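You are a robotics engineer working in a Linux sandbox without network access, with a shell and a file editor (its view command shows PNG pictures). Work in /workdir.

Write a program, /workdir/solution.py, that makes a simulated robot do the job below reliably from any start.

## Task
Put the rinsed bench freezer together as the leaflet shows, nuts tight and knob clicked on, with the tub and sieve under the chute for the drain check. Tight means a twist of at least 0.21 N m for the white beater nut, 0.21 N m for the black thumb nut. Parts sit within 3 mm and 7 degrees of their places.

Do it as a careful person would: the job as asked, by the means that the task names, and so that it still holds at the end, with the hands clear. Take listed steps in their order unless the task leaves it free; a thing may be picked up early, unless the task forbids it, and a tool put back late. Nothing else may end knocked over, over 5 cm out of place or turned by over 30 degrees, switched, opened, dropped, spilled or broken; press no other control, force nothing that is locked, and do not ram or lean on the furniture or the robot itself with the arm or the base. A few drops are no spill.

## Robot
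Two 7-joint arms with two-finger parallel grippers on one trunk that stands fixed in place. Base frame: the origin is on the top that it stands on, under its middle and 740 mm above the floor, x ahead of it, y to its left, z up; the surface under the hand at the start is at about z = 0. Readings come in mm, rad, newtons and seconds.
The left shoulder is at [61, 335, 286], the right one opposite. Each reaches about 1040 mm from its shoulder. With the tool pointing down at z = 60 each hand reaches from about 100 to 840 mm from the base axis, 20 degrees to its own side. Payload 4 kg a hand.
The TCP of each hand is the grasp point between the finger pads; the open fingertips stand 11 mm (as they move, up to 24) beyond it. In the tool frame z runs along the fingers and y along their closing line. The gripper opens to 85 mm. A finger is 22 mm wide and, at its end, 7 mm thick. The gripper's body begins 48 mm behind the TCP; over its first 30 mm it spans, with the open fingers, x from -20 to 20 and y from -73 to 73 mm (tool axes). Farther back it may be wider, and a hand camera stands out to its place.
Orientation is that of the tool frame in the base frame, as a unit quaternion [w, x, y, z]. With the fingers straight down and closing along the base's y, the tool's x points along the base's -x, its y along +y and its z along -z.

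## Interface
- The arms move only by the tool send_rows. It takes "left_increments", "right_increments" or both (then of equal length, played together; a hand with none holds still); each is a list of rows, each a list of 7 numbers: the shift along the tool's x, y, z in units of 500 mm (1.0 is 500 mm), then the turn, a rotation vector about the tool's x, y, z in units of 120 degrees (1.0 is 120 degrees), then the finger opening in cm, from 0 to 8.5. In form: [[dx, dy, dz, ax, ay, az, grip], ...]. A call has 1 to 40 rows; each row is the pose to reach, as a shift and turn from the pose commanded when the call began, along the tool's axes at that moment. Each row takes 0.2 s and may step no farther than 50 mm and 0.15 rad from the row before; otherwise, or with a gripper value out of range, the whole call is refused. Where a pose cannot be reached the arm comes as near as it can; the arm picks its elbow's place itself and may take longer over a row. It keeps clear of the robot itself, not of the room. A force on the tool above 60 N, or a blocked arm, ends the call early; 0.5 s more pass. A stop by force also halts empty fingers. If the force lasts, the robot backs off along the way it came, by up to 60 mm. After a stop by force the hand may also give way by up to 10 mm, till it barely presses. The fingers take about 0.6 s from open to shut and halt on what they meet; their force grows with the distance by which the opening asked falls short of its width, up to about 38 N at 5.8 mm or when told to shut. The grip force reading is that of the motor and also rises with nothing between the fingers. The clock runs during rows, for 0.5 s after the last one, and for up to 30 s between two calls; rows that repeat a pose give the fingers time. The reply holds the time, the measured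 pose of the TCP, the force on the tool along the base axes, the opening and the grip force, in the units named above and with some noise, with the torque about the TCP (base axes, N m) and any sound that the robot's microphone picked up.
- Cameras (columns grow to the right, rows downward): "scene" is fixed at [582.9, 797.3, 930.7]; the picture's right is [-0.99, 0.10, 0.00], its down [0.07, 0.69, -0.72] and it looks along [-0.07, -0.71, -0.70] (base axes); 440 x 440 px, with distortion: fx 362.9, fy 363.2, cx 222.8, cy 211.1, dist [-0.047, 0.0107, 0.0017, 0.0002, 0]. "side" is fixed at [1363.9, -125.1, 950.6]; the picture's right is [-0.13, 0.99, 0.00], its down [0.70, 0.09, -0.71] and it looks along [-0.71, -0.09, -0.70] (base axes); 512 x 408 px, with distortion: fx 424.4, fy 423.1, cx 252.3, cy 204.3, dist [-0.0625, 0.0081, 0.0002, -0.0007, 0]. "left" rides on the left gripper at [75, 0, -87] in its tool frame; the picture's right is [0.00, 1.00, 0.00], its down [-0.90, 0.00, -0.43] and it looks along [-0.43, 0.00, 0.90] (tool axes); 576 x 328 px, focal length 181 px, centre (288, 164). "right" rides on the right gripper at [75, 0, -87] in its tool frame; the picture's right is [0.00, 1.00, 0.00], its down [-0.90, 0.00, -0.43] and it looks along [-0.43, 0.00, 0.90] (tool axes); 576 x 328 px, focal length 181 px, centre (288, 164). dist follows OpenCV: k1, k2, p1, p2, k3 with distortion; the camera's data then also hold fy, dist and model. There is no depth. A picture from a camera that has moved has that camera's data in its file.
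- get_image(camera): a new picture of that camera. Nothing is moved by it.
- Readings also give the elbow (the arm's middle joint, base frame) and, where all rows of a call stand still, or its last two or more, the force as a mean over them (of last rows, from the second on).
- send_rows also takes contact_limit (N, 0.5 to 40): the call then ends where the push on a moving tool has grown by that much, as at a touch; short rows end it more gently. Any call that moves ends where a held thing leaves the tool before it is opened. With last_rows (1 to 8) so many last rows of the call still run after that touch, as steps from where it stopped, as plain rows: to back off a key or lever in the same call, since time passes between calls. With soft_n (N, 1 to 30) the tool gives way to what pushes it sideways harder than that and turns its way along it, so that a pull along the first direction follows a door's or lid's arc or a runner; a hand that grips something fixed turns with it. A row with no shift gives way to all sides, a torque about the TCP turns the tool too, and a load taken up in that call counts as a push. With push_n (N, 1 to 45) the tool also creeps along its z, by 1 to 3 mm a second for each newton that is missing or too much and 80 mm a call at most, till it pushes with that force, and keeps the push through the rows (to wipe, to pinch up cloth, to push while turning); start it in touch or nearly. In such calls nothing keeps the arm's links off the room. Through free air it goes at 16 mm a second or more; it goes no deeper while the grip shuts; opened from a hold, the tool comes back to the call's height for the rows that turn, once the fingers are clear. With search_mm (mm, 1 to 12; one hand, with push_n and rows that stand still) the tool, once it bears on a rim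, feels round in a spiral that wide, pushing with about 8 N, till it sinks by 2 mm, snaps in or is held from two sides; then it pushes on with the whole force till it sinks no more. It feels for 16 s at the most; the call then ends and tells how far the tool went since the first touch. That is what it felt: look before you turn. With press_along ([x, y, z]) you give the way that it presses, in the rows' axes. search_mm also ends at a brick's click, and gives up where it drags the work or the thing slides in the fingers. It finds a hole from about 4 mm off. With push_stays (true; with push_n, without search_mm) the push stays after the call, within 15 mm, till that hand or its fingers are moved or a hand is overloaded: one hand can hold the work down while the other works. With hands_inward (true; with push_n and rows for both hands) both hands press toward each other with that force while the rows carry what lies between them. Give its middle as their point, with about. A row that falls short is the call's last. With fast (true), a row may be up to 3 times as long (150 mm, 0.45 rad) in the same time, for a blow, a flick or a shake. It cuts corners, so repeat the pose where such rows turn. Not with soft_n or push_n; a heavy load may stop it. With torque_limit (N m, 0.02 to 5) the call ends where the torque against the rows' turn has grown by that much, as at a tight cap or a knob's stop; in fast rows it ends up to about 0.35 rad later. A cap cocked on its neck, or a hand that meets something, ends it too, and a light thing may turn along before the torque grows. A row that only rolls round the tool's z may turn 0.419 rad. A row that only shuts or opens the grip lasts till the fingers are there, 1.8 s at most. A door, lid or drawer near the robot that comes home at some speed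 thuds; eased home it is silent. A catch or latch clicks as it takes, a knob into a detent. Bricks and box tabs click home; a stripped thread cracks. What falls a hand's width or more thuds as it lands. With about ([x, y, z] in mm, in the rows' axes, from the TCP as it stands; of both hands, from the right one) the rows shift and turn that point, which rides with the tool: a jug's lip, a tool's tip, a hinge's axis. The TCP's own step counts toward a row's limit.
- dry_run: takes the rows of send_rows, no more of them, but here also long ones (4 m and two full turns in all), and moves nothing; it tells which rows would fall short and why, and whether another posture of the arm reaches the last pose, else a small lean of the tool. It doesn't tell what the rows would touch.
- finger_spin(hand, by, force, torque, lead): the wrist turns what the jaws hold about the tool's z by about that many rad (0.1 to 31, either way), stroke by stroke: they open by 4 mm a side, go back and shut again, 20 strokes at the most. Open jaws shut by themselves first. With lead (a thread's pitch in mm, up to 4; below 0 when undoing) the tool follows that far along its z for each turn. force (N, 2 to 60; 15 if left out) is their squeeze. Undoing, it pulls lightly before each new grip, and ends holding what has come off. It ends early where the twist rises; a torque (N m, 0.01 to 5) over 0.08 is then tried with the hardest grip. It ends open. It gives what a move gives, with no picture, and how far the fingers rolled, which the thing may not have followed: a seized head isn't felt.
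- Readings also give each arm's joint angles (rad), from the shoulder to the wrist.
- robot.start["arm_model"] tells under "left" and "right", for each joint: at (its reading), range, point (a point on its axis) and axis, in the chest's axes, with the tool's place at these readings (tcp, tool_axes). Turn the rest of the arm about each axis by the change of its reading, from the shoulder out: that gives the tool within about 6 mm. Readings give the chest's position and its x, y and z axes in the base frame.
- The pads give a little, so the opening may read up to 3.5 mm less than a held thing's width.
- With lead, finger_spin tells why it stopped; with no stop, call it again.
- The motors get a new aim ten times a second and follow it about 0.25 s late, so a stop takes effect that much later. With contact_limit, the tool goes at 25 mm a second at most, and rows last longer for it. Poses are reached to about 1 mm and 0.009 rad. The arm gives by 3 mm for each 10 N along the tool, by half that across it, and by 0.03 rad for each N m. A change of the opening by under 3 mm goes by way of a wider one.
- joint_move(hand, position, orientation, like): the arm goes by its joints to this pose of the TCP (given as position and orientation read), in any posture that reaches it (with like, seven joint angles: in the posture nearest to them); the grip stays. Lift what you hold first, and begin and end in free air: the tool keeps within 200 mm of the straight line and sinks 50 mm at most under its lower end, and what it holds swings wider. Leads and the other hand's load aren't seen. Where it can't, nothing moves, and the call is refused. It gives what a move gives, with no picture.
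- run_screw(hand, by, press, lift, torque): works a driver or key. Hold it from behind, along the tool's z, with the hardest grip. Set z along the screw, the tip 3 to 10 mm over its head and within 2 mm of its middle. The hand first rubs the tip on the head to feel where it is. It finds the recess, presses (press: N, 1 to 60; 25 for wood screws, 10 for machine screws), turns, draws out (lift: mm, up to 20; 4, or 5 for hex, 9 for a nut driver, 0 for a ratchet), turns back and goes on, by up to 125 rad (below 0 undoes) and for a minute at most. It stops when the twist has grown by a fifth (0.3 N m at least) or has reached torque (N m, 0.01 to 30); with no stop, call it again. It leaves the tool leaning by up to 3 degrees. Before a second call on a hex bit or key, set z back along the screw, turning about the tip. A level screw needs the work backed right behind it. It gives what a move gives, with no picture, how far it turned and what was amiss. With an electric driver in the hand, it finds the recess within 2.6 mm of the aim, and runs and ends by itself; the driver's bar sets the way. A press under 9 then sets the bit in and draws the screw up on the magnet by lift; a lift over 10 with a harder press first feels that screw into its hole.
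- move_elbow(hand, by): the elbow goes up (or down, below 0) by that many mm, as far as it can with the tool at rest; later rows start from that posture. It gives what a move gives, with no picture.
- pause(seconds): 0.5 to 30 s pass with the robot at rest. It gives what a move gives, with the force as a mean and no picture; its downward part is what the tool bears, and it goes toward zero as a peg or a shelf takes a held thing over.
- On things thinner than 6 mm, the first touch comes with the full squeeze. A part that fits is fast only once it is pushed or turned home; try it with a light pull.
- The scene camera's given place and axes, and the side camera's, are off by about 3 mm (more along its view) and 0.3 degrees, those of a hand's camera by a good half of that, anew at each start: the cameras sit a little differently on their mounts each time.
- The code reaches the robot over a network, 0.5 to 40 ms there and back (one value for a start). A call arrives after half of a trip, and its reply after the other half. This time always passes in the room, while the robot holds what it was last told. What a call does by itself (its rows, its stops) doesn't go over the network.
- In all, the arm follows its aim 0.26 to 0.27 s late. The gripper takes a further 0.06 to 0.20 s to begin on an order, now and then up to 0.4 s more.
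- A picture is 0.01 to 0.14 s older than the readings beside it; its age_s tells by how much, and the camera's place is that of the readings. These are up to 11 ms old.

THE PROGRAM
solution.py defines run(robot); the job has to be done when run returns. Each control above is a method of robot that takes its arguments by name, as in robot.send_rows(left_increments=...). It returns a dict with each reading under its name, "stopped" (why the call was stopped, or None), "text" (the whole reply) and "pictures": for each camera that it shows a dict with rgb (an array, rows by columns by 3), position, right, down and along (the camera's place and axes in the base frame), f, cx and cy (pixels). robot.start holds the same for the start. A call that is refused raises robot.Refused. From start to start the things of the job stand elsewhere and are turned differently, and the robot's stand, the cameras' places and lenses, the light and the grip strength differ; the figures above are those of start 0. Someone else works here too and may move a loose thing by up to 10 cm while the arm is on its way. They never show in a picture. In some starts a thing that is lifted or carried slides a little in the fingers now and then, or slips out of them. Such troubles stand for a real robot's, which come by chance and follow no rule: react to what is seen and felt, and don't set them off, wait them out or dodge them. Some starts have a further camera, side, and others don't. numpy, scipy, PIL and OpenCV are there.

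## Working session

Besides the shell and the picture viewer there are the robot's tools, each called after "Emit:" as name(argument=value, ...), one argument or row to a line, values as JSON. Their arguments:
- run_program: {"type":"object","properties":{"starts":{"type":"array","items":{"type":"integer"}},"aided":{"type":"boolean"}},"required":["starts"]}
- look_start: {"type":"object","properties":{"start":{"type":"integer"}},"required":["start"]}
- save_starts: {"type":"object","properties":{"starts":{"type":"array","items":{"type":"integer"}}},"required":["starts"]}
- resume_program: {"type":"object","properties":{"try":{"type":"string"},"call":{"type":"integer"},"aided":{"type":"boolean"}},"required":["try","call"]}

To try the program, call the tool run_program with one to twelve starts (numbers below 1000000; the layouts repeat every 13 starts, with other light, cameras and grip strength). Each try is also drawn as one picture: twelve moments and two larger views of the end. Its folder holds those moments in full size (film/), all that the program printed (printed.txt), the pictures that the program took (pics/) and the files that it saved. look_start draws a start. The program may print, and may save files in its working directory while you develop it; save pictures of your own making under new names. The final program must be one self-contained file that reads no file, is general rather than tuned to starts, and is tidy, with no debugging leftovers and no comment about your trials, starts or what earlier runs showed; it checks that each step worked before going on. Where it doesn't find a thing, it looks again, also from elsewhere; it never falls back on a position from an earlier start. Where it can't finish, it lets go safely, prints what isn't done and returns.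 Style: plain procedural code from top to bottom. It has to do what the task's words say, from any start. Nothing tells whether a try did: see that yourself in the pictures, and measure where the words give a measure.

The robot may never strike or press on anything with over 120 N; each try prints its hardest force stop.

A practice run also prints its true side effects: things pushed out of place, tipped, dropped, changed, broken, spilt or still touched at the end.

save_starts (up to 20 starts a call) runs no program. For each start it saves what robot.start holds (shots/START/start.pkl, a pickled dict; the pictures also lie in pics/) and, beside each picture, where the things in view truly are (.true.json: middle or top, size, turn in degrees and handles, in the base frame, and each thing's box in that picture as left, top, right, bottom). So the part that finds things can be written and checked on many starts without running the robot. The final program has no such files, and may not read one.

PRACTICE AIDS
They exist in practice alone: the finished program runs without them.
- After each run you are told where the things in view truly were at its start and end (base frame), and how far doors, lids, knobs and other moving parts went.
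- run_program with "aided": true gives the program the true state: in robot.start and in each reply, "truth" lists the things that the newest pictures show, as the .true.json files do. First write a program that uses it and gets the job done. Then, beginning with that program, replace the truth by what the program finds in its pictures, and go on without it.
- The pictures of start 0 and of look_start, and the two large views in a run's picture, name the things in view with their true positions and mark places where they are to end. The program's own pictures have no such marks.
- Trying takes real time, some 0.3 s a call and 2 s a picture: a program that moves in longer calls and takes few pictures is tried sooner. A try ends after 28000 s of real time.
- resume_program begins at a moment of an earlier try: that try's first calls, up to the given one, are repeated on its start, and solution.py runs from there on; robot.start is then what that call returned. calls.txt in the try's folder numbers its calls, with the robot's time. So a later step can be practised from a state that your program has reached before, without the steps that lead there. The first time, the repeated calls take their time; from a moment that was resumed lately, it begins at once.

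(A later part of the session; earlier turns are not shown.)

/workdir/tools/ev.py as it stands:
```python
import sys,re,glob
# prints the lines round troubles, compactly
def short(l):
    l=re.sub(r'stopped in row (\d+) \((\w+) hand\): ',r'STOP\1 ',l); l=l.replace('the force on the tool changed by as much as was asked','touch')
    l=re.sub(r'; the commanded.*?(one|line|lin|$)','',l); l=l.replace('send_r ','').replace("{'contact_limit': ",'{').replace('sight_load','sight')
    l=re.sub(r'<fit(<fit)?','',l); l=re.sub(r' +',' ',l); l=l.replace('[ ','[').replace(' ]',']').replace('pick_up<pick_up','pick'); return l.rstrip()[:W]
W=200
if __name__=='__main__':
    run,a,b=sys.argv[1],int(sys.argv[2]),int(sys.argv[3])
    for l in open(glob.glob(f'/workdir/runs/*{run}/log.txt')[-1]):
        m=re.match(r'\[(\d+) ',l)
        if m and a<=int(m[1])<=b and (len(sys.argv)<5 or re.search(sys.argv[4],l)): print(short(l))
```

Emit:
run_program(
  starts=[33,34,35,36,37,38,39,40,41,42,43,44],
  aided=true,
)

```text
start 33: the program ran to its end; ended at 1403 s after 457 calls; force stops 0; side effects: none; picture: runs/024_start33/film.png
truly, at the start (base frame, mm): shaft seal middle [611.0, -371.0, 6.0], turned 7.0 degrees; lid gasket middle [313.0, -439.0, 5.0], turned 115.0 degrees; small beater middle [490.0, -466.0, 26.0], turned 151.0 degrees; scraper middle [589.0, -625.0, 41.0], turned 83.0 degrees; scraper middle [596.0, -572.0, 41.0], turned 83.0 degrees; barrel lid middle [383.0, -685.0, 12.0], turned 20.0 degrees; feed hopper middle [236.0, 12.0, 29.0], turned -137.0 degrees; finger guard middle [267.0, 187.0, 11.0], turned -34.0 degrees; hopper cover middle [405.0, 219.0, 13.0], turned 166.0 degrees; outlet gate middle [604.0, -509.0, 58.0], turned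 83.0 degrees; drip pan middle [560.0, -69.0, 10.0], turned 83.0 degrees; drain tub middle [580.0, 75.0, 27.0], turned 61.0 degrees; small sieve middle [364.0, -52.0, 18.0], turned 73.0 degrees; outlet chute middle [371.0, 101.0, 14.0], turned 121.0 degrees; white beater nut middle [608.0, -430.0, 9.0], turned -30.0 degrees; black thumb nut middle [608.0, 207.0, 9.0], turned -106.0 degrees
truly, at the end (base frame, mm): shaft seal middle [355.0, -250.0, 101.0], turned 25.0 degrees; lid gasket middle [356.0, -251.0, 173.0], turned 145.0 degrees; small beater middle [355.0, -250.0, 124.0], turned -90.0 degrees; scraper middle [355.0, -201.0, 135.0], turned 90.0 degrees; scraper middle [355.0, -299.0, 135.0], turned -90.0 degrees; barrel lid middle [355.0, -250.0, 190.0], turned 90.0 degrees; feed hopper middle [320.0, -250.0, 215.0], turned 179.0 degrees; finger guard middle [320.0, -250.0, 229.0], turned -93.0 degrees; hopper cover middle [320.0, -250.0, 251.0], turned 121.0 degrees; outlet gate middle [469.0, -250.0, 140.0], turned -90.0 degrees; drip pan middle [547.0, -251.0, 14.0], turned 0.0 degrees; drain tub middle [549.0, -252.0, 35.0], turned 31.0 degrees; small sieve middle [549.0, -217.0, 53.0], turned 91.0 degrees; outlet chute middle [502.0, -250.0, 85.0], turned 90.0 degrees; white beater nut middle [355.0, -250.0, 159.0], turned 41.0 degrees; black thumb nut middle [375.0, -159.0, 193.0], turned -173.0 degrees
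The freezer is put together.

start 34: the program ran to its end; ended at 1773 s after 621 calls; force stops 0; side effects: none; picture: runs/024_start34/film.png
truly, at the start (base frame, mm): shaft seal middle [604.0, -451.0, 6.0], turned 83.0 degrees; lid gasket middle [340.0, -464.0, 5.0], turned 79.0 degrees; small beater middle [475.0, -414.0, 26.0], turned 117.0 degrees; scraper middle [575.0, -642.0, 41.0], turned 90.0 degrees; scraper middle [575.0, -588.0, 41.0], turned 90.0 degrees; barrel lid middle [404.0, -682.0, 12.0], turned -13.0 degrees; feed hopper middle [125.0, -161.0, 29.0], turned -111.0 degrees; finger guard middle [523.0, 199.0, 11.0], turned -173.0 degrees; hopper cover middle [311.0, 149.0, 13.0], turned -61.0 degrees; outlet gate middle [575.0, -525.0, 58.0], turned 90.0 degrees; drip pan middle [579.0, -92.0, 10.0], turned 87.0 degrees; drain tub middle [578.0, 57.0, 27.0], turned 97.0 degrees; small sieve middle [393.0, -29.0, 18.0], turned 99.0 degrees; outlet chute middle [471.0, 16.0, 14.0], turned 94.0 degrees; white beater nut middle [596.0, -366.0, 9.0], turned 52.0 degrees; black thumb nut middle [476.0, 108.0, 9.0], turned -47.0 degrees
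truly, at the end (base frame, mm): shaft seal middle [355.0, -250.0, 101.0], turned 79.0 degrees; lid gasket middle [356.0, -251.0, 173.0], turned 123.0 degrees; small beater middle [355.0, -250.0, 124.0], turned -88.0 degrees; scraper middle [356.0, -299.0, 135.0], turned -89.0 degrees; scraper middle [353.0, -202.0, 135.0], turned 90.0 degrees; barrel lid middle [355.0, -250.0, 190.0], turned 90.0 degrees; feed hopper middle [320.0, -250.0, 215.0], turned -38.0 degrees; finger guard middle [319.0, -250.0, 229.0], turned 141.0 degrees; hopper cover middle [320.0, -250.0, 251.0], turned -107.0 degrees; outlet gate middle [469.0, -250.0, 140.0], turned -90.0 degrees; drip pan middle [548.0, -251.0, 14.0], turned 0.0 degrees; drain tub middle [547.0, -256.0, 38.0], turned 63.0 degrees; small sieve middle [549.0, -218.0, 53.0], turned 91.0 degrees; outlet chute middle [502.0, -250.0, 86.0], turned 90.0 degrees; white beater nut middle [355.0, -250.0, 159.0], turned 112.0 degrees; black thumb nut middle [375.0, -341.0, 193.0], turned -155.0 degrees
Trying again: the beater does not go in
Trying again: the right hand was stopped on its way: stopped in row 7 (right hand): the held thing left the tool; the commanded pose is now the measured one
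Also: the sieve has slipped out of the fingers
Trying again: the sieve is not where it was
Trying again: the sieve is not where it was
Trying again: the sieve sits beside its place
The freezer is put together.

start 35: the program ran to its end; ended at 1681 s after 576 calls; force stops 0; side effects: none; picture: runs/024_start35/film.png
truly, at the start (base frame, mm): shaft seal middle [551.0, -348.0, 6.0], turned -23.0 degrees; lid gasket middle [323.0, -477.0, 5.0], turned 94.0 degrees; small beater middle [499.0, -460.0, 26.0], turned 146.0 degrees; scraper middle [549.0, -700.0, 41.0], turned 84.0 degrees; scraper middle [555.0, -647.0, 41.0], turned 84.0 degrees; barrel lid middle [389.0, -708.0, 12.0], turned 173.0 degrees; feed hopper middle [254.0, -70.0, 29.0], turned 121.0 degrees; finger guard middle [540.0, 283.0, 11.0], turned 113.0 degrees; hopper cover middle [405.0, 184.0, 13.0], turned -145.0 degrees; outlet gate middle [562.0, -583.0, 58.0], turned 84.0 degrees; drip pan middle [553.0, -94.0, 10.0], turned 90.0 degrees; drain tub middle [562.0, 63.0, 27.0], turned 72.0 degrees; small sieve middle [402.0, -20.0, 18.0], turned 94.0 degrees; outlet chute middle [326.0, 49.0, 14.0], turned 95.0 degrees; white beater nut middle [612.0, -407.0, 9.0], turned 7.0 degrees; black thumb nut middle [452.0, 259.0, 9.0], turned -111.0 degrees
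truly, at the end (base frame, mm): shaft seal middle [355.0, -250.0, 101.0], turned 84.0 degrees; lid gasket middle [354.0, -251.0, 173.0], turned 139.0 degrees; small beater middle [355.0, -250.0, 124.0], turned -90.0 degrees; scraper middle [356.0, -299.0, 135.0], turned -91.0 degrees; scraper middle [355.0, -202.0, 135.0], turned 90.0 degrees; barrel lid middle [355.0, -250.0, 190.0], turned 90.0 degrees; feed hopper middle [320.0, -250.0, 215.0], turned 76.0 degrees; finger guard middle [320.0, -249.0, 229.0], turned -21.0 degrees; hopper cover middle [319.0, -250.0, 251.0], turned 170.0 degrees; outlet gate middle [468.0, -250.0, 140.0], turned -90.0 degrees; drip pan middle [547.0, -250.0, 14.0], turned 0.0 degrees; drain tub middle [547.0, -251.0, 35.0], turned 44.0 degrees; small sieve middle [548.0, -216.0, 53.0], turned 90.0 degrees; outlet chute middle [502.0, -250.0, 85.0], turned 90.0 degrees; white beater nut middle [355.0, -250.0, 159.0], turned 30.0 degrees; black thumb nut middle [375.0, -341.0, 193.0], turned 131.0 degrees
The right arm keeps its posture: it found no way there; nothing moved
Trying again: the lid does not go in
The freezer is put together.

start 36: the program ran to its end; ended at 1363 s after 470 calls; force stops 0; side effects: none; picture: runs/024_start36/film.png
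truly, at the start (base frame, mm): shaft seal middle [526.0, -362.0, 6.0], turned 150.0 degrees; lid gasket middle [318.0, -411.0, 5.0], turned 90.0 degrees; small beater middle [490.0, -469.0, 26.0], turned 141.0 degrees; scraper middle [587.0, -621.0, 41.0], turned 90.0 degrees; scraper middle [587.0, -567.0, 41.0], turned 90.0 degrees; barrel lid middle [399.0, -708.0, 12.0], turned 120.0 degrees; feed hopper middle [272.0, -41.0, 29.0], turned -134.0 degrees; finger guard middle [381.0, 142.0, 11.0], turned 89.0 degrees; hopper cover middle [293.0, 256.0, 13.0], turned -27.0 degrees; outlet gate middle [586.0, -504.0, 58.0], turned 90.0 degrees; drip pan middle [563.0, -100.0, 10.0], turned 82.0 degrees; drain tub middle [548.0, 50.0, 27.0], turned 93.0 degrees; small sieve middle [415.0, 7.0, 18.0], turned 85.0 degrees; outlet chute middle [506.0, 149.0, 14.0], turned 4.0 degrees; white beater nut middle [630.0, -228.0, 9.0], turned -160.0 degrees; black thumb nut middle [280.0, 80.0, 9.0], turned -60.0 degrees
truly, at the end (base frame, mm): shaft seal middle [355.0, -250.0, 101.0], turned -144.0 degrees; lid gasket middle [356.0, -251.0, 173.0], turned 103.0 degrees; small beater middle [355.0, -250.0, 124.0], turned -90.0 degrees; scraper middle [355.0, -299.0, 135.0], turned -90.0 degrees; scraper middle [356.0, -202.0, 135.0], turned 90.0 degrees; barrel lid middle [355.0, -249.0, 190.0], turned 90.0 degrees; feed hopper middle [320.0, -249.0, 215.0], turned -177.0 degrees; finger guard middle [319.0, -249.0, 229.0], turned 44.0 degrees; hopper cover middle [319.0, -249.0, 251.0], turned -87.0 degrees; outlet gate middle [468.0, -250.0, 140.0], turned -90.0 degrees; drip pan middle [548.0, -250.0, 14.0], turned 0.0 degrees; drain tub middle [548.0, -250.0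, 35.0], turned 62.0 degrees; small sieve middle [548.0, -216.0, 53.0], turned 90.0 degrees; outlet chute middle [502.0, -250.0, 85.0], turned 90.0 degrees; white beater nut middle [355.0, -250.0, 159.0], turned -142.0 degrees; black thumb nut middle [375.0, -159.0, 193.0], turned -96.0 degrees
The freezer is put together.

start 37: the program ran to its end; ended at 1510 s after 540 calls; force stops 0; side effects: none; picture: runs/024_start37/film.png
truly, at the start (base frame, mm): shaft seal middle [589.0, -491.0, 6.0], turned -25.0 degrees; lid gasket middle [381.0, -459.0, 5.0], turned 102.0 degrees; small beater middle [471.0, -428.0, 26.0], turned 122.0 degrees; scraper middle [572.0, -686.0, 41.0], turned 91.0 degrees; scraper middle [571.0, -632.0, 41.0], turned 91.0 degrees; barrel lid middle [405.0, -687.0, 12.0], turned 100.0 degrees; feed hopper middle [300.0, -43.0, 29.0], turned 70.0 degrees; finger guard middle [270.0, 253.0, 11.0], turned 160.0 degrees; hopper cover middle [406.0, 101.0, 13.0], turned -79.0 degrees; outlet gate middle [570.0, -569.0, 58.0], turned 91.0 degrees; drip pan middle [546.0, -75.0, 10.0], turned -78.0 degrees; drain tub middle [537.0, 72.0, 27.0], turned 91.0 degrees; small sieve middle [402.0, -44.0, 18.0], turned 88.0 degrees; outlet chute middle [175.0, -155.0, 14.0], turned -85.0 degrees; white beater nut middle [604.0, -437.0, 9.0], turned 27.0 degrees; black thumb nut middle [576.0, 217.0, 9.0], turned 42.0 degrees
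truly, at the end (base frame, mm): shaft seal middle [355.0, -250.0, 101.0], turned 39.0 degrees; lid gasket middle [355.0, -250.0, 173.0], turned 134.0 degrees; small beater middle [355.0, -250.0, 124.0], turned -90.0 degrees; scraper middle [355.0, -298.0, 135.0], turned -90.0 degrees; scraper middle [354.0, -201.0, 135.0], turned 90.0 degrees; barrel lid middle [355.0, -250.0, 190.0], turned 90.0 degrees; feed hopper middle [320.0, -249.0, 215.0], turned 39.0 degrees; finger guard middle [318.0, -250.0, 229.0], turned 99.0 degrees; hopper cover middle [320.0, -249.0, 251.0], turned -109.0 degrees; outlet gate middle [468.0, -249.0, 140.0], turned -90.0 degrees; drip pan middle [547.0, -250.0, 14.0], turned 180.0 degrees; drain tub middle [547.0, -250.0, 35.0], turned 64.0 degrees; small sieve middle [546.0, -214.0, 53.0], turned 89.0 degrees; outlet chute middle [502.0, -250.0, 85.0], turned 90.0 degrees; white beater nut middle [355.0, -250.0, 159.0], turned 56.0 degrees; black thumb nut middle [375.0, -159.0, 193.0], turned -50.0 degrees
Trying again: the lid is not where it was
The freezer is put together.

start 38: the program ran to its end; ended at 1466 s after 502 calls; force stops 0; side effects: none; picture: runs/024_start38/film.png
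truly, at the start (base frame, mm): shaft seal middle [526.0, -338.0, 6.0], turned -112.0 degrees; lid gasket middle [355.0, -427.0, 5.0], turned 97.0 degrees; small beater middle [478.0, -450.0, 26.0], turned 105.0 degrees; scraper middle [528.0, -716.0, 41.0], turned 95.0 degrees; scraper middle [523.0, -662.0, 41.0], turned 95.0 degrees; barrel lid middle [383.0, -714.0, 12.0], turned -86.0 degrees; feed hopper middle [177.0, -178.0, 29.0], turned -45.0 degrees; finger guard middle [272.0, 139.0, 11.0], turned 93.0 degrees; hopper cover middle [409.0, 139.0, 13.0], turned -8.0 degrees; outlet gate middle [517.0, -599.0, 58.0], turned 95.0 degrees; drip pan middle [541.0, -94.0, 10.0], turned 88.0 degrees; drain tub middle [566.0, 34.0, 27.0], turned 94.0 degrees; small sieve middle [402.0, -21.0, 18.0], turned 94.0 degrees; outlet chute middle [466.0, 41.0, 14.0], turned 99.0 degrees; white beater nut middle [616.0, -293.0, 9.0], turned 25.0 degrees; black thumb nut middle [537.0, 187.0, 9.0], turned 31.0 degrees
truly, at the end (base frame, mm): shaft seal middle [354.0, -250.0, 101.0], turned -10.0 degrees; lid gasket middle [354.0, -251.0, 173.0], turned 127.0 degrees; small beater middle [355.0, -250.0, 124.0], turned -91.0 degrees; scraper middle [354.0, -298.0, 135.0], turned -91.0 degrees; scraper middle [357.0, -202.0, 135.0], turned 90.0 degrees; barrel lid middle [355.0, -250.0, 190.0], turned 90.0 degrees; feed hopper middle [320.0, -249.0, 215.0], turned -152.0 degrees; finger guard middle [319.0, -250.0, 229.0], turned 78.0 degrees; hopper cover middle [319.0, -249.0, 251.0], turned -54.0 degrees; outlet gate middle [468.0, -250.0, 140.0], turned -90.0 degrees; drip pan middle [547.0, -250.0, 14.0], turned 0.0 degrees; drain tub middle [548.0, -251.0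, 35.0], turned 64.0 degrees; small sieve middle [548.0, -215.0, 53.0], turned 90.0 degrees; outlet chute middle [502.0, -250.0, 85.0], turned 90.0 degrees; white beater nut middle [355.0, -250.0, 159.0], turned 30.0 degrees; black thumb nut middle [375.0, -159.0, 193.0], turned 15.0 degrees
Trying again: the fingers met something on their way to the white nut
Trying again: the left hand does not get to [ 323. -248.  264.]
The freezer is put together.

start 39: the program ran to its end; ended at 1378 s after 460 calls; force stops 0; side effects: none; picture: runs/024_start39/film.png
truly, at the start (base frame, mm): shaft seal middle [595.0, -152.0, 6.0], turned 19.0 degrees; lid gasket middle [529.0, -348.0, 5.0], turned 127.0 degrees; small beater middle [655.0, -246.0, 26.0], turned 173.0 degrees; scraper middle [836.0, -268.0, 41.0], turned 143.0 degrees; scraper middle [793.0, -236.0, 41.0], turned 143.0 degrees; barrel lid middle [717.0, -470.0, 12.0], turned 46.0 degrees; feed hopper middle [141.0, -11.0, 29.0], turned 122.0 degrees; finger guard middle [200.0, -75.0, 11.0], turned 169.0 degrees; hopper cover middle [123.0, 109.0, 13.0], turned 36.0 degrees; outlet gate middle [742.0, -197.0, 58.0], turned 143.0 degrees; drip pan middle [415.0, 67.0, 10.0], turned 143.0 degrees; drain tub middle [310.0, 153.0, 27.0], turned 131.0 degrees; small sieve middle [263.0, 22.0, 18.0], turned 139.0 degrees; outlet chute middle [226.0, 237.0, 14.0], turned 126.0 degrees; white beater nut middle [582.0, 24.0, 9.0], turned 52.0 degrees; black thumb nut middle [134.0, 221.0, 9.0], turned 70.0 degrees
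truly, at the end (base frame, mm): shaft seal middle [392.0, -174.0, 101.0], turned -5.0 degrees; lid gasket middle [392.0, -174.0, 173.0], turned 143.0 degrees; small beater middle [392.0, -173.0, 124.0], turned 134.0 degrees; scraper middle [358.0, -139.0, 135.0], turned 134.0 degrees; scraper middle [425.0, -208.0, 135.0], turned -45.0 degrees; barrel lid middle [392.0, -173.0, 190.0], turned 135.0 degrees; feed hopper middle [367.0, -198.0, 215.0], turned 63.0 degrees; hopper cover middle [367.0, -199.0, 251.0], turned -9.0 degrees; outlet gate middle [472.0, -93.0, 140.0], turned 135.0 degrees; drip pan middle [415.0, 67.0, 10.0], turned 143.0 degrees; drain tub middle [310.0, 153.0, 27.0], turned 131.0 degrees; small sieve middle [263.0, 22.0, 18.0], turned 139.0 degrees; outlet chute middle [226.0, 237.0, 14.0], turned 126.0 degrees; white beater nut middle [392.0, -173.0, 159.0], turned -29.0 degrees; black thumb nut middle [471.0, -223.0, 193.0], turned -5.0 degrees; black thumb nut middle [342.0, -95.0, 193.0], turned -123.0 degrees
Trying again: the right hand was stopped on its way: stopped in row 17 (right hand): the held thing left the tool; the commanded pose is now the measured one
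Also: the knob has slipped out of the fingers
Stopped: the knob is not to be seen. Not done: knob, pan, tub, sieve, chute

start 40: the program ran to its end; ended at 1344 s after 441 calls; force stops 0; side effects: none; picture: runs/024_start40/film.png
truly, at the start (base frame, mm): shaft seal middle [606.0, -433.0, 6.0], turned -173.0 degrees; lid gasket middle [388.0, -464.0, 5.0], turned 78.0 degrees; small beater middle [467.0, -418.0, 26.0], turned 138.0 degrees; scraper middle [603.0, -643.0, 41.0], turned 92.0 degrees; scraper middle [601.0, -589.0, 41.0], turned 92.0 degrees; barrel lid middle [424.0, -738.0, 12.0], turned 71.0 degrees; feed hopper middle [200.0, 39.0, 29.0], turned 116.0 degrees; finger guard middle [288.0, 131.0, 11.0], turned -148.0 degrees; hopper cover middle [396.0, 229.0, 13.0], turned 102.0 degrees; outlet gate middle [598.0, -525.0, 58.0], turned 92.0 degrees; drip pan middle [545.0, -93.0, 10.0], turned -4.0 degrees; drain tub middle [579.0, 45.0, 27.0], turned 100.0 degrees; small sieve middle [403.0, -42.0, 18.0], turned 94.0 degrees; outlet chute middle [465.0, 103.0, 14.0], turned 87.0 degrees; white beater nut middle [575.0, -719.0, 9.0], turned 131.0 degrees; black thumb nut middle [465.0, 302.0, 9.0], turned -57.0 degrees
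truly, at the end (base frame, mm): shaft seal middle [355.0, -250.0, 101.0], turned -113.0 degrees; lid gasket middle [355.0, -250.0, 173.0], turned 108.0 degrees; small beater middle [355.0, -250.0, 124.0], turned -90.0 degrees; scraper middle [355.0, -299.0, 135.0], turned -91.0 degrees; scraper middle [355.0, -202.0, 135.0], turned 89.0 degrees; barrel lid middle [355.0, -250.0, 190.0], turned 90.0 degrees; feed hopper middle [320.0, -250.0, 215.0], turned 56.0 degrees; finger guard middle [319.0, -251.0, 229.0], turned 165.0 degrees; hopper cover middle [320.0, -250.0, 251.0], turned 56.0 degrees; outlet gate middle [475.0, -357.0, 7.0], turned -18.0 degrees; drip pan middle [545.0, -93.0, 10.0], turned -4.0 degrees; drain tub middle [579.0, 45.0, 27.0], turned 100.0 degrees; small sieve middle [403.0, -42.0, 18.0], turned 94.0 degrees; outlet chute middle [465.0, 103.0, 14.0], turned 87.0 degrees; white beater nut middle [355.0, -250.0, 159.0], turned 169.0 degrees; black thumb nut middle [375.0, -341.0, 193.0], turned 129.0 degrees
Trying again: the right hand was stopped on its way: stopped in row 3 (right hand): the held thing left the tool; the commanded pose is now the measured one
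Also: the lid has slipped out of the fingers
Trying again: the fingers did not shut on the black nut 2 as they should
Trying again: the right hand was stopped on its way: stopped in row 25 (right hand): the held thing left the tool; the commanded pose is now the measured one
Also: the gate has slipped out of the fingers
Stopped: no grip gets the gate out from where it lies. Not done: gate, knob, pan, tub, sieve, chute

start 41: the program ran to its end; ended at 1538 s after 534 calls; force stops 0; side effects: none; picture: runs/024_start41/film.png
truly, at the start (base frame, mm): shaft seal middle [612.0, -401.0, 6.0], turned -175.0 degrees; lid gasket middle [303.0, -440.0, 5.0], turned -83.0 degrees; small beater middle [491.0, -463.0, 26.0], turned 132.0 degrees; scraper middle [560.0, -705.0, 41.0], turned 94.0 degrees; scraper middle [557.0, -651.0, 41.0], turned 94.0 degrees; barrel lid middle [359.0, -740.0, 12.0], turned 162.0 degrees; feed hopper middle [298.0, 86.0, 29.0], turned 79.0 degrees; finger guard middle [413.0, 20.0, 11.0], turned -69.0 degrees; hopper cover middle [323.0, 247.0, 13.0], turned 4.0 degrees; outlet gate middle [553.0, -588.0, 58.0], turned 94.0 degrees; drip pan middle [526.0, -95.0, 10.0], turned 92.0 degrees; drain tub middle [568.0, 67.0, 27.0], turned 92.0 degrees; small sieve middle [271.0, -85.0, 18.0], turned 176.0 degrees; outlet chute middle [455.0, 153.0, 14.0], turned 148.0 degrees; white beater nut middle [611.0, -497.0, 9.0], turned 166.0 degrees; black thumb nut middle [227.0, 101.0, 9.0], turned -50.0 degrees
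truly, at the end (base frame, mm): shaft seal middle [355.0, -249.0, 101.0], turned -159.0 degrees; lid gasket middle [356.0, -250.0, 173.0], turned -69.0 degrees; small beater middle [356.0, -250.0, 124.0], turned -90.0 degrees; scraper middle [356.0, -299.0, 135.0], turned -90.0 degrees; scraper middle [355.0, -201.0, 135.0], turned 90.0 degrees; barrel lid middle [355.0, -250.0, 190.0], turned 90.0 degrees; feed hopper middle [321.0, -250.0, 215.0], turned 35.0 degrees; finger guard middle [320.0, -250.0, 229.0], turned -101.0 degrees; hopper cover middle [320.0, -250.0, 251.0], turned -41.0 degrees; outlet gate middle [468.0, -249.0, 140.0], turned -90.0 degrees; drip pan middle [548.0, -251.0, 14.0], turned 0.0 degrees; drain tub middle [550.0, -251.0, 35.0], turned 62.0 degrees; small sieve middle [549.0, -216.0, 53.0], turned 90.0 degrees; outlet chute middle [502.0, -250.0, 85.0], turned 90.0 degrees; white beater nut middle [355.0, -250.0, 159.0], turned -172.0 degrees; black thumb nut middle [375.0, -341.0, 193.0], turned -126.0 degrees
Trying again: the fingers did not shut on the sieve as they should
Trying again: the fingers did not shut on the sieve as they should
Trying again: the fingers did not shut on the sieve as they should
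Trying again: the fingers did not shut on the sieve as they should
The freezer is put together.

start 42: the program ran to its end; ended at 1769 s after 672 calls; force stops 0; side effects: none; picture: runs/024_start42/film.png
truly, at the start (base frame, mm): shaft seal middle [423.0, -577.0, 6.0], turned 44.0 degrees; lid gasket middle [420.0, -450.0, 5.0], turned 85.0 degrees; small beater middle [357.0, -472.0, 27.0], turned 158.0 degrees; scraper middle [569.0, -681.0, 41.0], turned 84.0 degrees; scraper middle [575.0, -627.0, 41.0], turned 84.0 degrees; barrel lid middle [401.0, -743.0, 12.0], turned -55.0 degrees; feed hopper middle [366.0, 18.0, 29.0], turned 172.0 degrees; finger guard middle [467.0, 105.0, 11.0], turned -17.0 degrees; hopper cover middle [612.0, 250.0, 13.0], turned -180.0 degrees; outlet gate middle [581.0, -564.0, 58.0], turned 84.0 degrees; drip pan middle [517.0, -94.0, 10.0], turned 87.0 degrees; drain tub middle [575.0, 54.0, 27.0], turned 93.0 degrees; small sieve middle [283.0, -97.0, 18.0], turned -167.0 degrees; outlet chute middle [554.0, 147.0, 14.0], turned 2.0 degrees; white beater nut middle [609.0, -438.0, 9.0], turned -1.0 degrees; black thumb nut middle [477.0, 185.0, 9.0], turned 10.0 degrees
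truly, at the end (base frame, mm): shaft seal middle [355.0, -250.0, 101.0], turned 80.0 degrees; lid gasket middle [355.0, -251.0, 173.0], turned 114.0 degrees; small beater middle [355.0, -250.0, 124.0], turned -93.0 degrees; scraper middle [353.0, -299.0, 135.0], turned -93.0 degrees; scraper middle [357.0, -202.0, 135.0], turned 90.0 degrees; barrel lid middle [355.0, -250.0, 190.0], turned 90.0 degrees; feed hopper middle [320.0, -250.0, 215.0], turned 143.0 degrees; finger guard middle [320.0, -250.0, 229.0], turned -46.0 degrees; hopper cover middle [319.0, -249.0, 251.0], turned 135.0 degrees; outlet gate middle [468.0, -250.0, 140.0], turned -90.0 degrees; drip pan middle [547.0, -250.0, 14.0], turned 0.0 degrees; drain tub middle [548.0, -250.0, 35.0], turned 67.0 degrees; small sieve middle [293.0, -102.0, 18.0], turned -159.0 degrees; outlet chute middle [554.0, 147.0, 14.0], turned 2.0 degrees; white beater nut middle [355.0, -250.0, 159.0], turned 32.0 degrees; black thumb nut middle [375.0, -341.0, 193.0], turned -81.0 degrees
Trying again: the fingers did not shut on the sieve as they should
Trying again: the fingers did not shut on the sieve as they should
Trying again: the fingers did not shut on the sieve as they should
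Trying again: the fingers did not shut on the sieve as they should
Trying again: the fingers did not shut on the sieve as they should
Trying again: the fingers did not shut on the sieve as they should
Trying again: the fingers did not shut on the sieve as they should
Trying again: the fingers did not shut on the sieve as they should
Trying again: the fingers did not shut on the sieve as they should
Trying again: the fingers did not shut on the sieve as they should
Trying again: the fingers did not shut on the sieve as they should
Trying again: the fingers did not shut on the sieve as they should
Trying again: the fingers did not shut on the sieve as they should
Trying again: the fingers did not shut on the sieve as they should
Stopped: the sieve could not be fitted. Not done: sieve, chute

start 43: the program ran to its end; ended at 1752 s after 622 calls; force stops 0; side effects: none; picture: runs/024_start43/film.png
truly, at the start (base frame, mm): shaft seal middle [564.0, -68.0, 6.0], turned -101.0 degrees; lid gasket middle [490.0, -303.0, 5.0], turned 135.0 degrees; small beater middle [590.0, -207.0, 26.0], turned -179.0 degrees; scraper middle [815.0, -254.0, 41.0], turned 140.0 degrees; scraper middle [774.0, -220.0, 41.0], turned 140.0 degrees; barrel lid middle [707.0, -437.0, 12.0], turned 43.0 degrees; feed hopper middle [183.0, -79.0, 29.0], turned -81.0 degrees; finger guard middle [143.0, 377.0, 11.0], turned 109.0 degrees; hopper cover middle [114.0, 108.0, 13.0], turned -167.0 degrees; outlet gate middle [725.0, -179.0, 58.0], turned 140.0 degrees; drip pan middle [387.0, 103.0, 10.0], turned 133.0 degrees; drain tub middle [298.0, 212.0, 27.0], turned 128.0 degrees; small sieve middle [252.0, 47.0, 18.0], turned 136.0 degrees; outlet chute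 middle [186.0, 183.0, 14.0], turned 134.0 degrees; white beater nut middle [632.0, -63.0, 9.0], turned 51.0 degrees; black thumb nut middle [195.0, 326.0, 9.0], turned -66.0 degrees
truly, at the end (base frame, mm): shaft seal middle [357.0, -138.0, 101.0], turned -108.0 degrees; lid gasket middle [356.0, -137.0, 173.0], turned 150.0 degrees; small beater middle [357.0, -138.0, 124.0], turned 134.0 degrees; scraper middle [323.0, -103.0, 135.0], turned 134.0 degrees; scraper middle [390.0, -173.0, 135.0], turned -46.0 degrees; barrel lid middle [357.0, -138.0, 190.0], turned 135.0 degrees; feed hopper middle [332.0, -162.0, 215.0], turned -165.0 degrees; finger guard middle [331.0, -161.0, 229.0], turned 69.0 degrees; hopper cover middle [331.0, -163.0, 251.0], turned 134.0 degrees; outlet gate middle [437.0, -57.0, 140.0], turned 135.0 degrees; drip pan middle [494.0, -2.0, 14.0], turned 45.0 degrees; drain tub middle [494.0, -2.0, 35.0], turned 83.0 degrees; small sieve middle [468.0, 21.0, 53.0], turned 134.0 degrees; outlet chute middle [461.0, -34.0, 85.0], turned 135.0 degrees; white beater nut middle [357.0, -138.0, 159.0], turned -8.0 degrees; black thumb nut middle [436.0, -188.0, 193.0], turned -180.0 degrees
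Trying again: the right hand was stopped on its way: stopped in row 7 (right hand): the held thing left the tool; the commanded pose is now the measured one
Also: the lid has slipped out of the fingers
Trying again: the left hand does not get to [ 16. 207.  72.]
Also: the left hand does not get to [197. 135. 508.]
Also: the left hand does not get to [198. 135. 509.]
Also: the left hand does not get to [199. 134. 511.]
Also: the left hand does not get to [199. 134. 512.]
Trying again: the left hand does not get to [ 20. 206.  72.]
Also: the left hand does not get to [188. 130. 512.]
Also: the left hand does not get to [188. 129. 512.]
Also: the left hand does not get to [188. 128. 513.]
Also: the left hand does not get to [189. 128. 514.]
Trying again: the left hand does not get to [  7. 208.  71.]
Also: the left hand does not get to [190. 125. 515.]
Also: the left hand does not get to [190. 125. 516.]
Also: the left hand does not get to [191. 124. 517.]
Also: the left hand does not get to [191. 124. 517.]
Trying again: the left hand does not get to [ 29. 203.  71.]
Also: the left hand does not get to [185. 119. 516.]
Also: the left hand does not get to [185. 119. 518.]
Also: the left hand does not get to [186. 118. 518.]
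Also: the left hand does not get to [186. 118. 520.]
The freezer is put together.

start 44: the program ran to its end; ended at 1746 s after 614 calls; force stops 0; side effects: none; picture: runs/024_start44/film.png
truly, at the start (base frame, mm): shaft seal middle [560.0, -407.0, 6.0], turned -114.0 degrees; lid gasket middle [358.0, -452.0, 5.0], turned 93.0 degrees; small beater middle [409.0, -469.0, 27.0], turned 119.0 degrees; scraper middle [601.0, -677.0, 41.0], turned 92.0 degrees; scraper middle [599.0, -623.0, 41.0], turned 92.0 degrees; barrel lid middle [426.0, -708.0, 12.0], turned -68.0 degrees; feed hopper middle [340.0, 45.0, 29.0], turned 89.0 degrees; finger guard middle [463.0, 167.0, 11.0], turned -11.0 degrees; hopper cover middle [403.0, 272.0, 13.0], turned 110.0 degrees; outlet gate middle [597.0, -559.0, 58.0], turned 92.0 degrees; drip pan middle [550.0, -61.0, 10.0], turned 84.0 degrees; drain tub middle [569.0, 89.0, 27.0], turned 96.0 degrees; small sieve middle [340.0, -74.0, 18.0], turned 17.0 degrees; outlet chute middle [171.0, -211.0, 14.0], turned -108.0 degrees; white beater nut middle [509.0, -369.0, 9.0], turned -92.0 degrees; black thumb nut middle [383.0, 106.0, 9.0], turned 13.0 degrees
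truly, at the end (base frame, mm): shaft seal middle [355.0, -250.0, 101.0], turned -99.0 degrees; lid gasket middle [356.0, -250.0, 173.0], turned 122.0 degrees; small beater middle [355.0, -250.0, 124.0], turned -93.0 degrees; scraper middle [353.0, -298.0, 135.0], turned -93.0 degrees; scraper middle [357.0, -202.0, 135.0], turned 89.0 degrees; barrel lid middle [355.0, -250.0, 190.0], turned 90.0 degrees; feed hopper middle [320.0, -249.0, 215.0], turned 48.0 degrees; finger guard middle [319.0, -248.0, 229.0], turned -40.0 degrees; hopper cover middle [320.0, -248.0, 251.0], turned 65.0 degrees; outlet gate middle [469.0, -250.0, 140.0], turned -90.0 degrees; drip pan middle [547.0, -250.0, 14.0], turned -1.0 degrees; drain tub middle [547.0, -250.0, 35.0], turned 63.0 degrees; small sieve middle [546.0, -217.0, 53.0], turned 90.0 degrees; outlet chute middle [502.0, -250.0, 85.0], turned 90.0 degrees; white beater nut middle [355.0, -250.0, 159.0], turned 148.0 degrees; black thumb nut middle [375.0, -341.0, 193.0], turned -113.0 degrees
The left arm keeps its posture: it found no way there; nothing moved
Trying again: the left hand does not get to [ 109. -127.   47.]
Trying again: the left hand does not get to [ 103. -120.   47.]
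Trying again: the right hand does not get to [  54. -193.   94.]
Also: the right hand does not get to [ 210. -153.  519.]
Also: the right hand does not get to [ 210. -152.  520.]
Also: the right hand does not get to [ 210. -152.  521.]
Also: the right hand does not get to [ 210. -152.  522.]
Trying again: the right hand does not get to [  22. -179.  134.]
Also: the right hand does not get to [ 216. -150.  530.]
Also: the right hand does not get to [ 216. -148.  531.]
Also: the right hand does not get to [ 216. -148.  532.]
Also: the right hand does not get to [ 217. -149.  533.]
Trying again: the right hand does not get to [  22. -179.  134.]
Also: the right hand does not get to [ 209. -142.  542.]
Also: the right hand does not get to [ 210. -141.  542.]
Also: the right hand does not get to [ 210. -141.  544.]
Also: the right hand does not get to [ 210. -140.  545.]
The right arm keeps its posture: it found no way there; nothing moved
The right arm keeps its posture: it found no way there; nothing moved
Trying again: the right hand does not get to [  22. -179.  134.]
Also: the right hand does not get to [ 198. -134.  551.]
Also: the right hand does not get to [ 198. -133.  552.]
Also: the right hand does not get to [ 199. -133.  554.]
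Also: the right hand does not get to [ 199. -132.  555.]
Trying again: the right hand does not get to [ 390. -590.  340.]
The freezer is put together.
```

```bash
cd /workdir; for r in 39 40 42; do echo == $r; grep -n "PRINT" runs/024_start$r/log.txt | head -8 | cut -c1-100; done; python3 tools/ev.py 024_start39 355 385 'carry|STOCK|FOUND|PICK' | cut -c1-330; python3 tools/ev.py 024_start40 400 441 'carry|STOCK|FOUND|PICK'| cut -c1-330;  python3 tools/ev.py 024_start42 440 700 'set_fingers<pick|PICK sieve' | head -12
```

```text
== 39
358:[382 1228s] PRINT Trying again: the right hand was stopped on its way: stopped in row 17 (right 
359:[382 1228s] PRINT Also: the knob has slipped out of the fingers
397:[459 1358s] PRINT Stopped: the knob is not to be seen. Not done: knob, pan, tub, sieve, chute
== 40
178:[209 585s] PRINT Trying again: the right hand was stopped on its way: stopped in row 3 (right ha
179:[209 585s] PRINT Also: the lid has slipped out of the fingers
270:[303 838s] PRINT Trying again: the fingers did not shut on the black nut 2 as they should
398:[428 1309s] PRINT Trying again: the right hand was stopped on its way: stopped in row 25 (right 
399:[428 1309s] PRINT Also: the gate has slipped out of the fingers
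407:[439 1322s] PRINT Stopped: no grip gets the gate out from where it lies. Not done: gate, knob, p
== 42
409:[434 1403s] PRINT Trying again: the fingers did not shut on the sieve as they should
424:[452 1430s] PRINT Trying again: the fingers did not shut on the sieve as they should
439:[470 1459s] PRINT Trying again: the fingers did not shut on the sieve as they should
454:[488 1485s] PRINT Trying again: the fingers did not shut on the sieve as they should
469:[506 1512s] PRINT Trying again: the fingers did not shut on the sieve as they should
484:[524 1540s] PRINT Trying again: the fingers did not shut on the sieve as they should
499:[542 1567s] PRINT Trying again: the fingers did not shut on the sieve as they should
514:[560 1595s] PRINT Trying again: the fingers did not shut on the sieve as they should
[361 1194s] . travel<carry<insert r [473.2 -93.8 268.1] w 12.0 F [-0.4 -0.3 -1.6] load [113.3 -1.4 166.3] t0 stops so far: 1
[362 1195s] . arrive<carry<insert r {6} [472.7 -92.5 259.2] w 12.0 F [-0.1 0.2 -2.5] load [113.4 0.1 157.4] t0 stops so far: 1
[373 1210s] PICK knob right lean 0 rolls 12 0 open 48.5 35.5 [205.6 340. -0.] -> [473.1 -93.1 178.]
[382 1228s] . travel<carry<insert r [474.4 -85.3 237.2] w 0.1 F [0.3 0.6 0.2] load [120.5 4.6 208.] t0 STOP17 the held thing left the tool heard: thud / stops so far: 1
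[401 1268s] PICK cover right lean 0 rolls 1 -2 open 39 26 [396.3 228.5 0.] -> [319.7 -250.1 238.]
[410 1284s] . travel<carry<insert r [323.7 -250.1 296.8] w 18.0 F [0.4 0. 0.3] load [-33.4 -0.5 260.2] t0
[411 1285s] . arrive<carry<insert r {6} [320.3 -250.7 286.8] w 18.0 F [0.3 -0.4 0.5] load [-36.7 -0.8 250.2] t0
[419 1292s] PICK gate right lean 0 rolls -68 79 open 34 18 [598.3 -525.8 8.] -> [469.1 -250.1 90.]
[428 1309s] . travel<carry<insert r [482.8 -265.2 265.8] w 0.0 F [-0.1 -0.7 0.1] load [127.6 -15.2 164.7] t0 STOP25 the held thing left the tool heard: thud
[439 1322s] FOUND gate [491.9 -310. 3. 86.9 -14. -14.5] TRUE-est [-1.3 0.4 2.] tilt 91 yaw 0
[439 1322s] STOCK [('gate', [492, -310, -18, 88]), ('pan', [546, -93, 176, 0])]
[445 1414s] PICK sieve right lean 0 rolls -6 -14 open 30.8 17.8 [318. -90.1 -0.] -> [319. -0.5 0.]
[452 1430s] . set_fingers<pick r [286.1 -57.9 48.1] w 13.7 F [0.7 0.7 3.1]
[463 1442s] PICK sieve right lean 0 rolls -4 -12 open 30.8 17.8 [318.6 -90.4 -0.] -> [318.6 -0.5 0.]
[470 1459s] . set_fingers<pick r [287.7 -58.8 48.2] w 13.7 F [0.4 -0.2 0.7]
[481 1470s] PICK sieve right lean 0 rolls -3 -10 open 30.8 17.8 [318.5 -89.1 -0.] -> [318.2 -0.5 0.]
[488 1485s] . set_fingers<pick r [287.3 -58.8 48.9] w 13.4 F [-0.5 1. -0.1]
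[499 1496s] PICK sieve right lean 0 rolls -3 -11 open 30.8 17.8 [320.9 -91. -0.] -> [318.3 -0.5 0.]
[506 1512s] . set_fingers<pick r [289.6 -61. 47.3] w 14.0 F [-0.3 -0.1 1.5]
[517 1523s] PICK sieve right lean 0 rolls -2 -10 open 30.8 17.8 [321. -89.9 -0.] -> [318. -0.5 0.]
[524 1540s] . set_fingers<pick r [289. -59.7 46.1] w 14.4 F [0.5 -0.7 2.]
[535 1551s] PICK sieve right lean 0 rolls 0 -8 open 30.8 17.8 [320.6 -87.8 -0.] -> [317.6 -0.5 0.]
[542 1567s] . set_fingers<pick r [286.1 -57.4 48.2] w 13.9 F [-0.1 -0.2 2.6]
```

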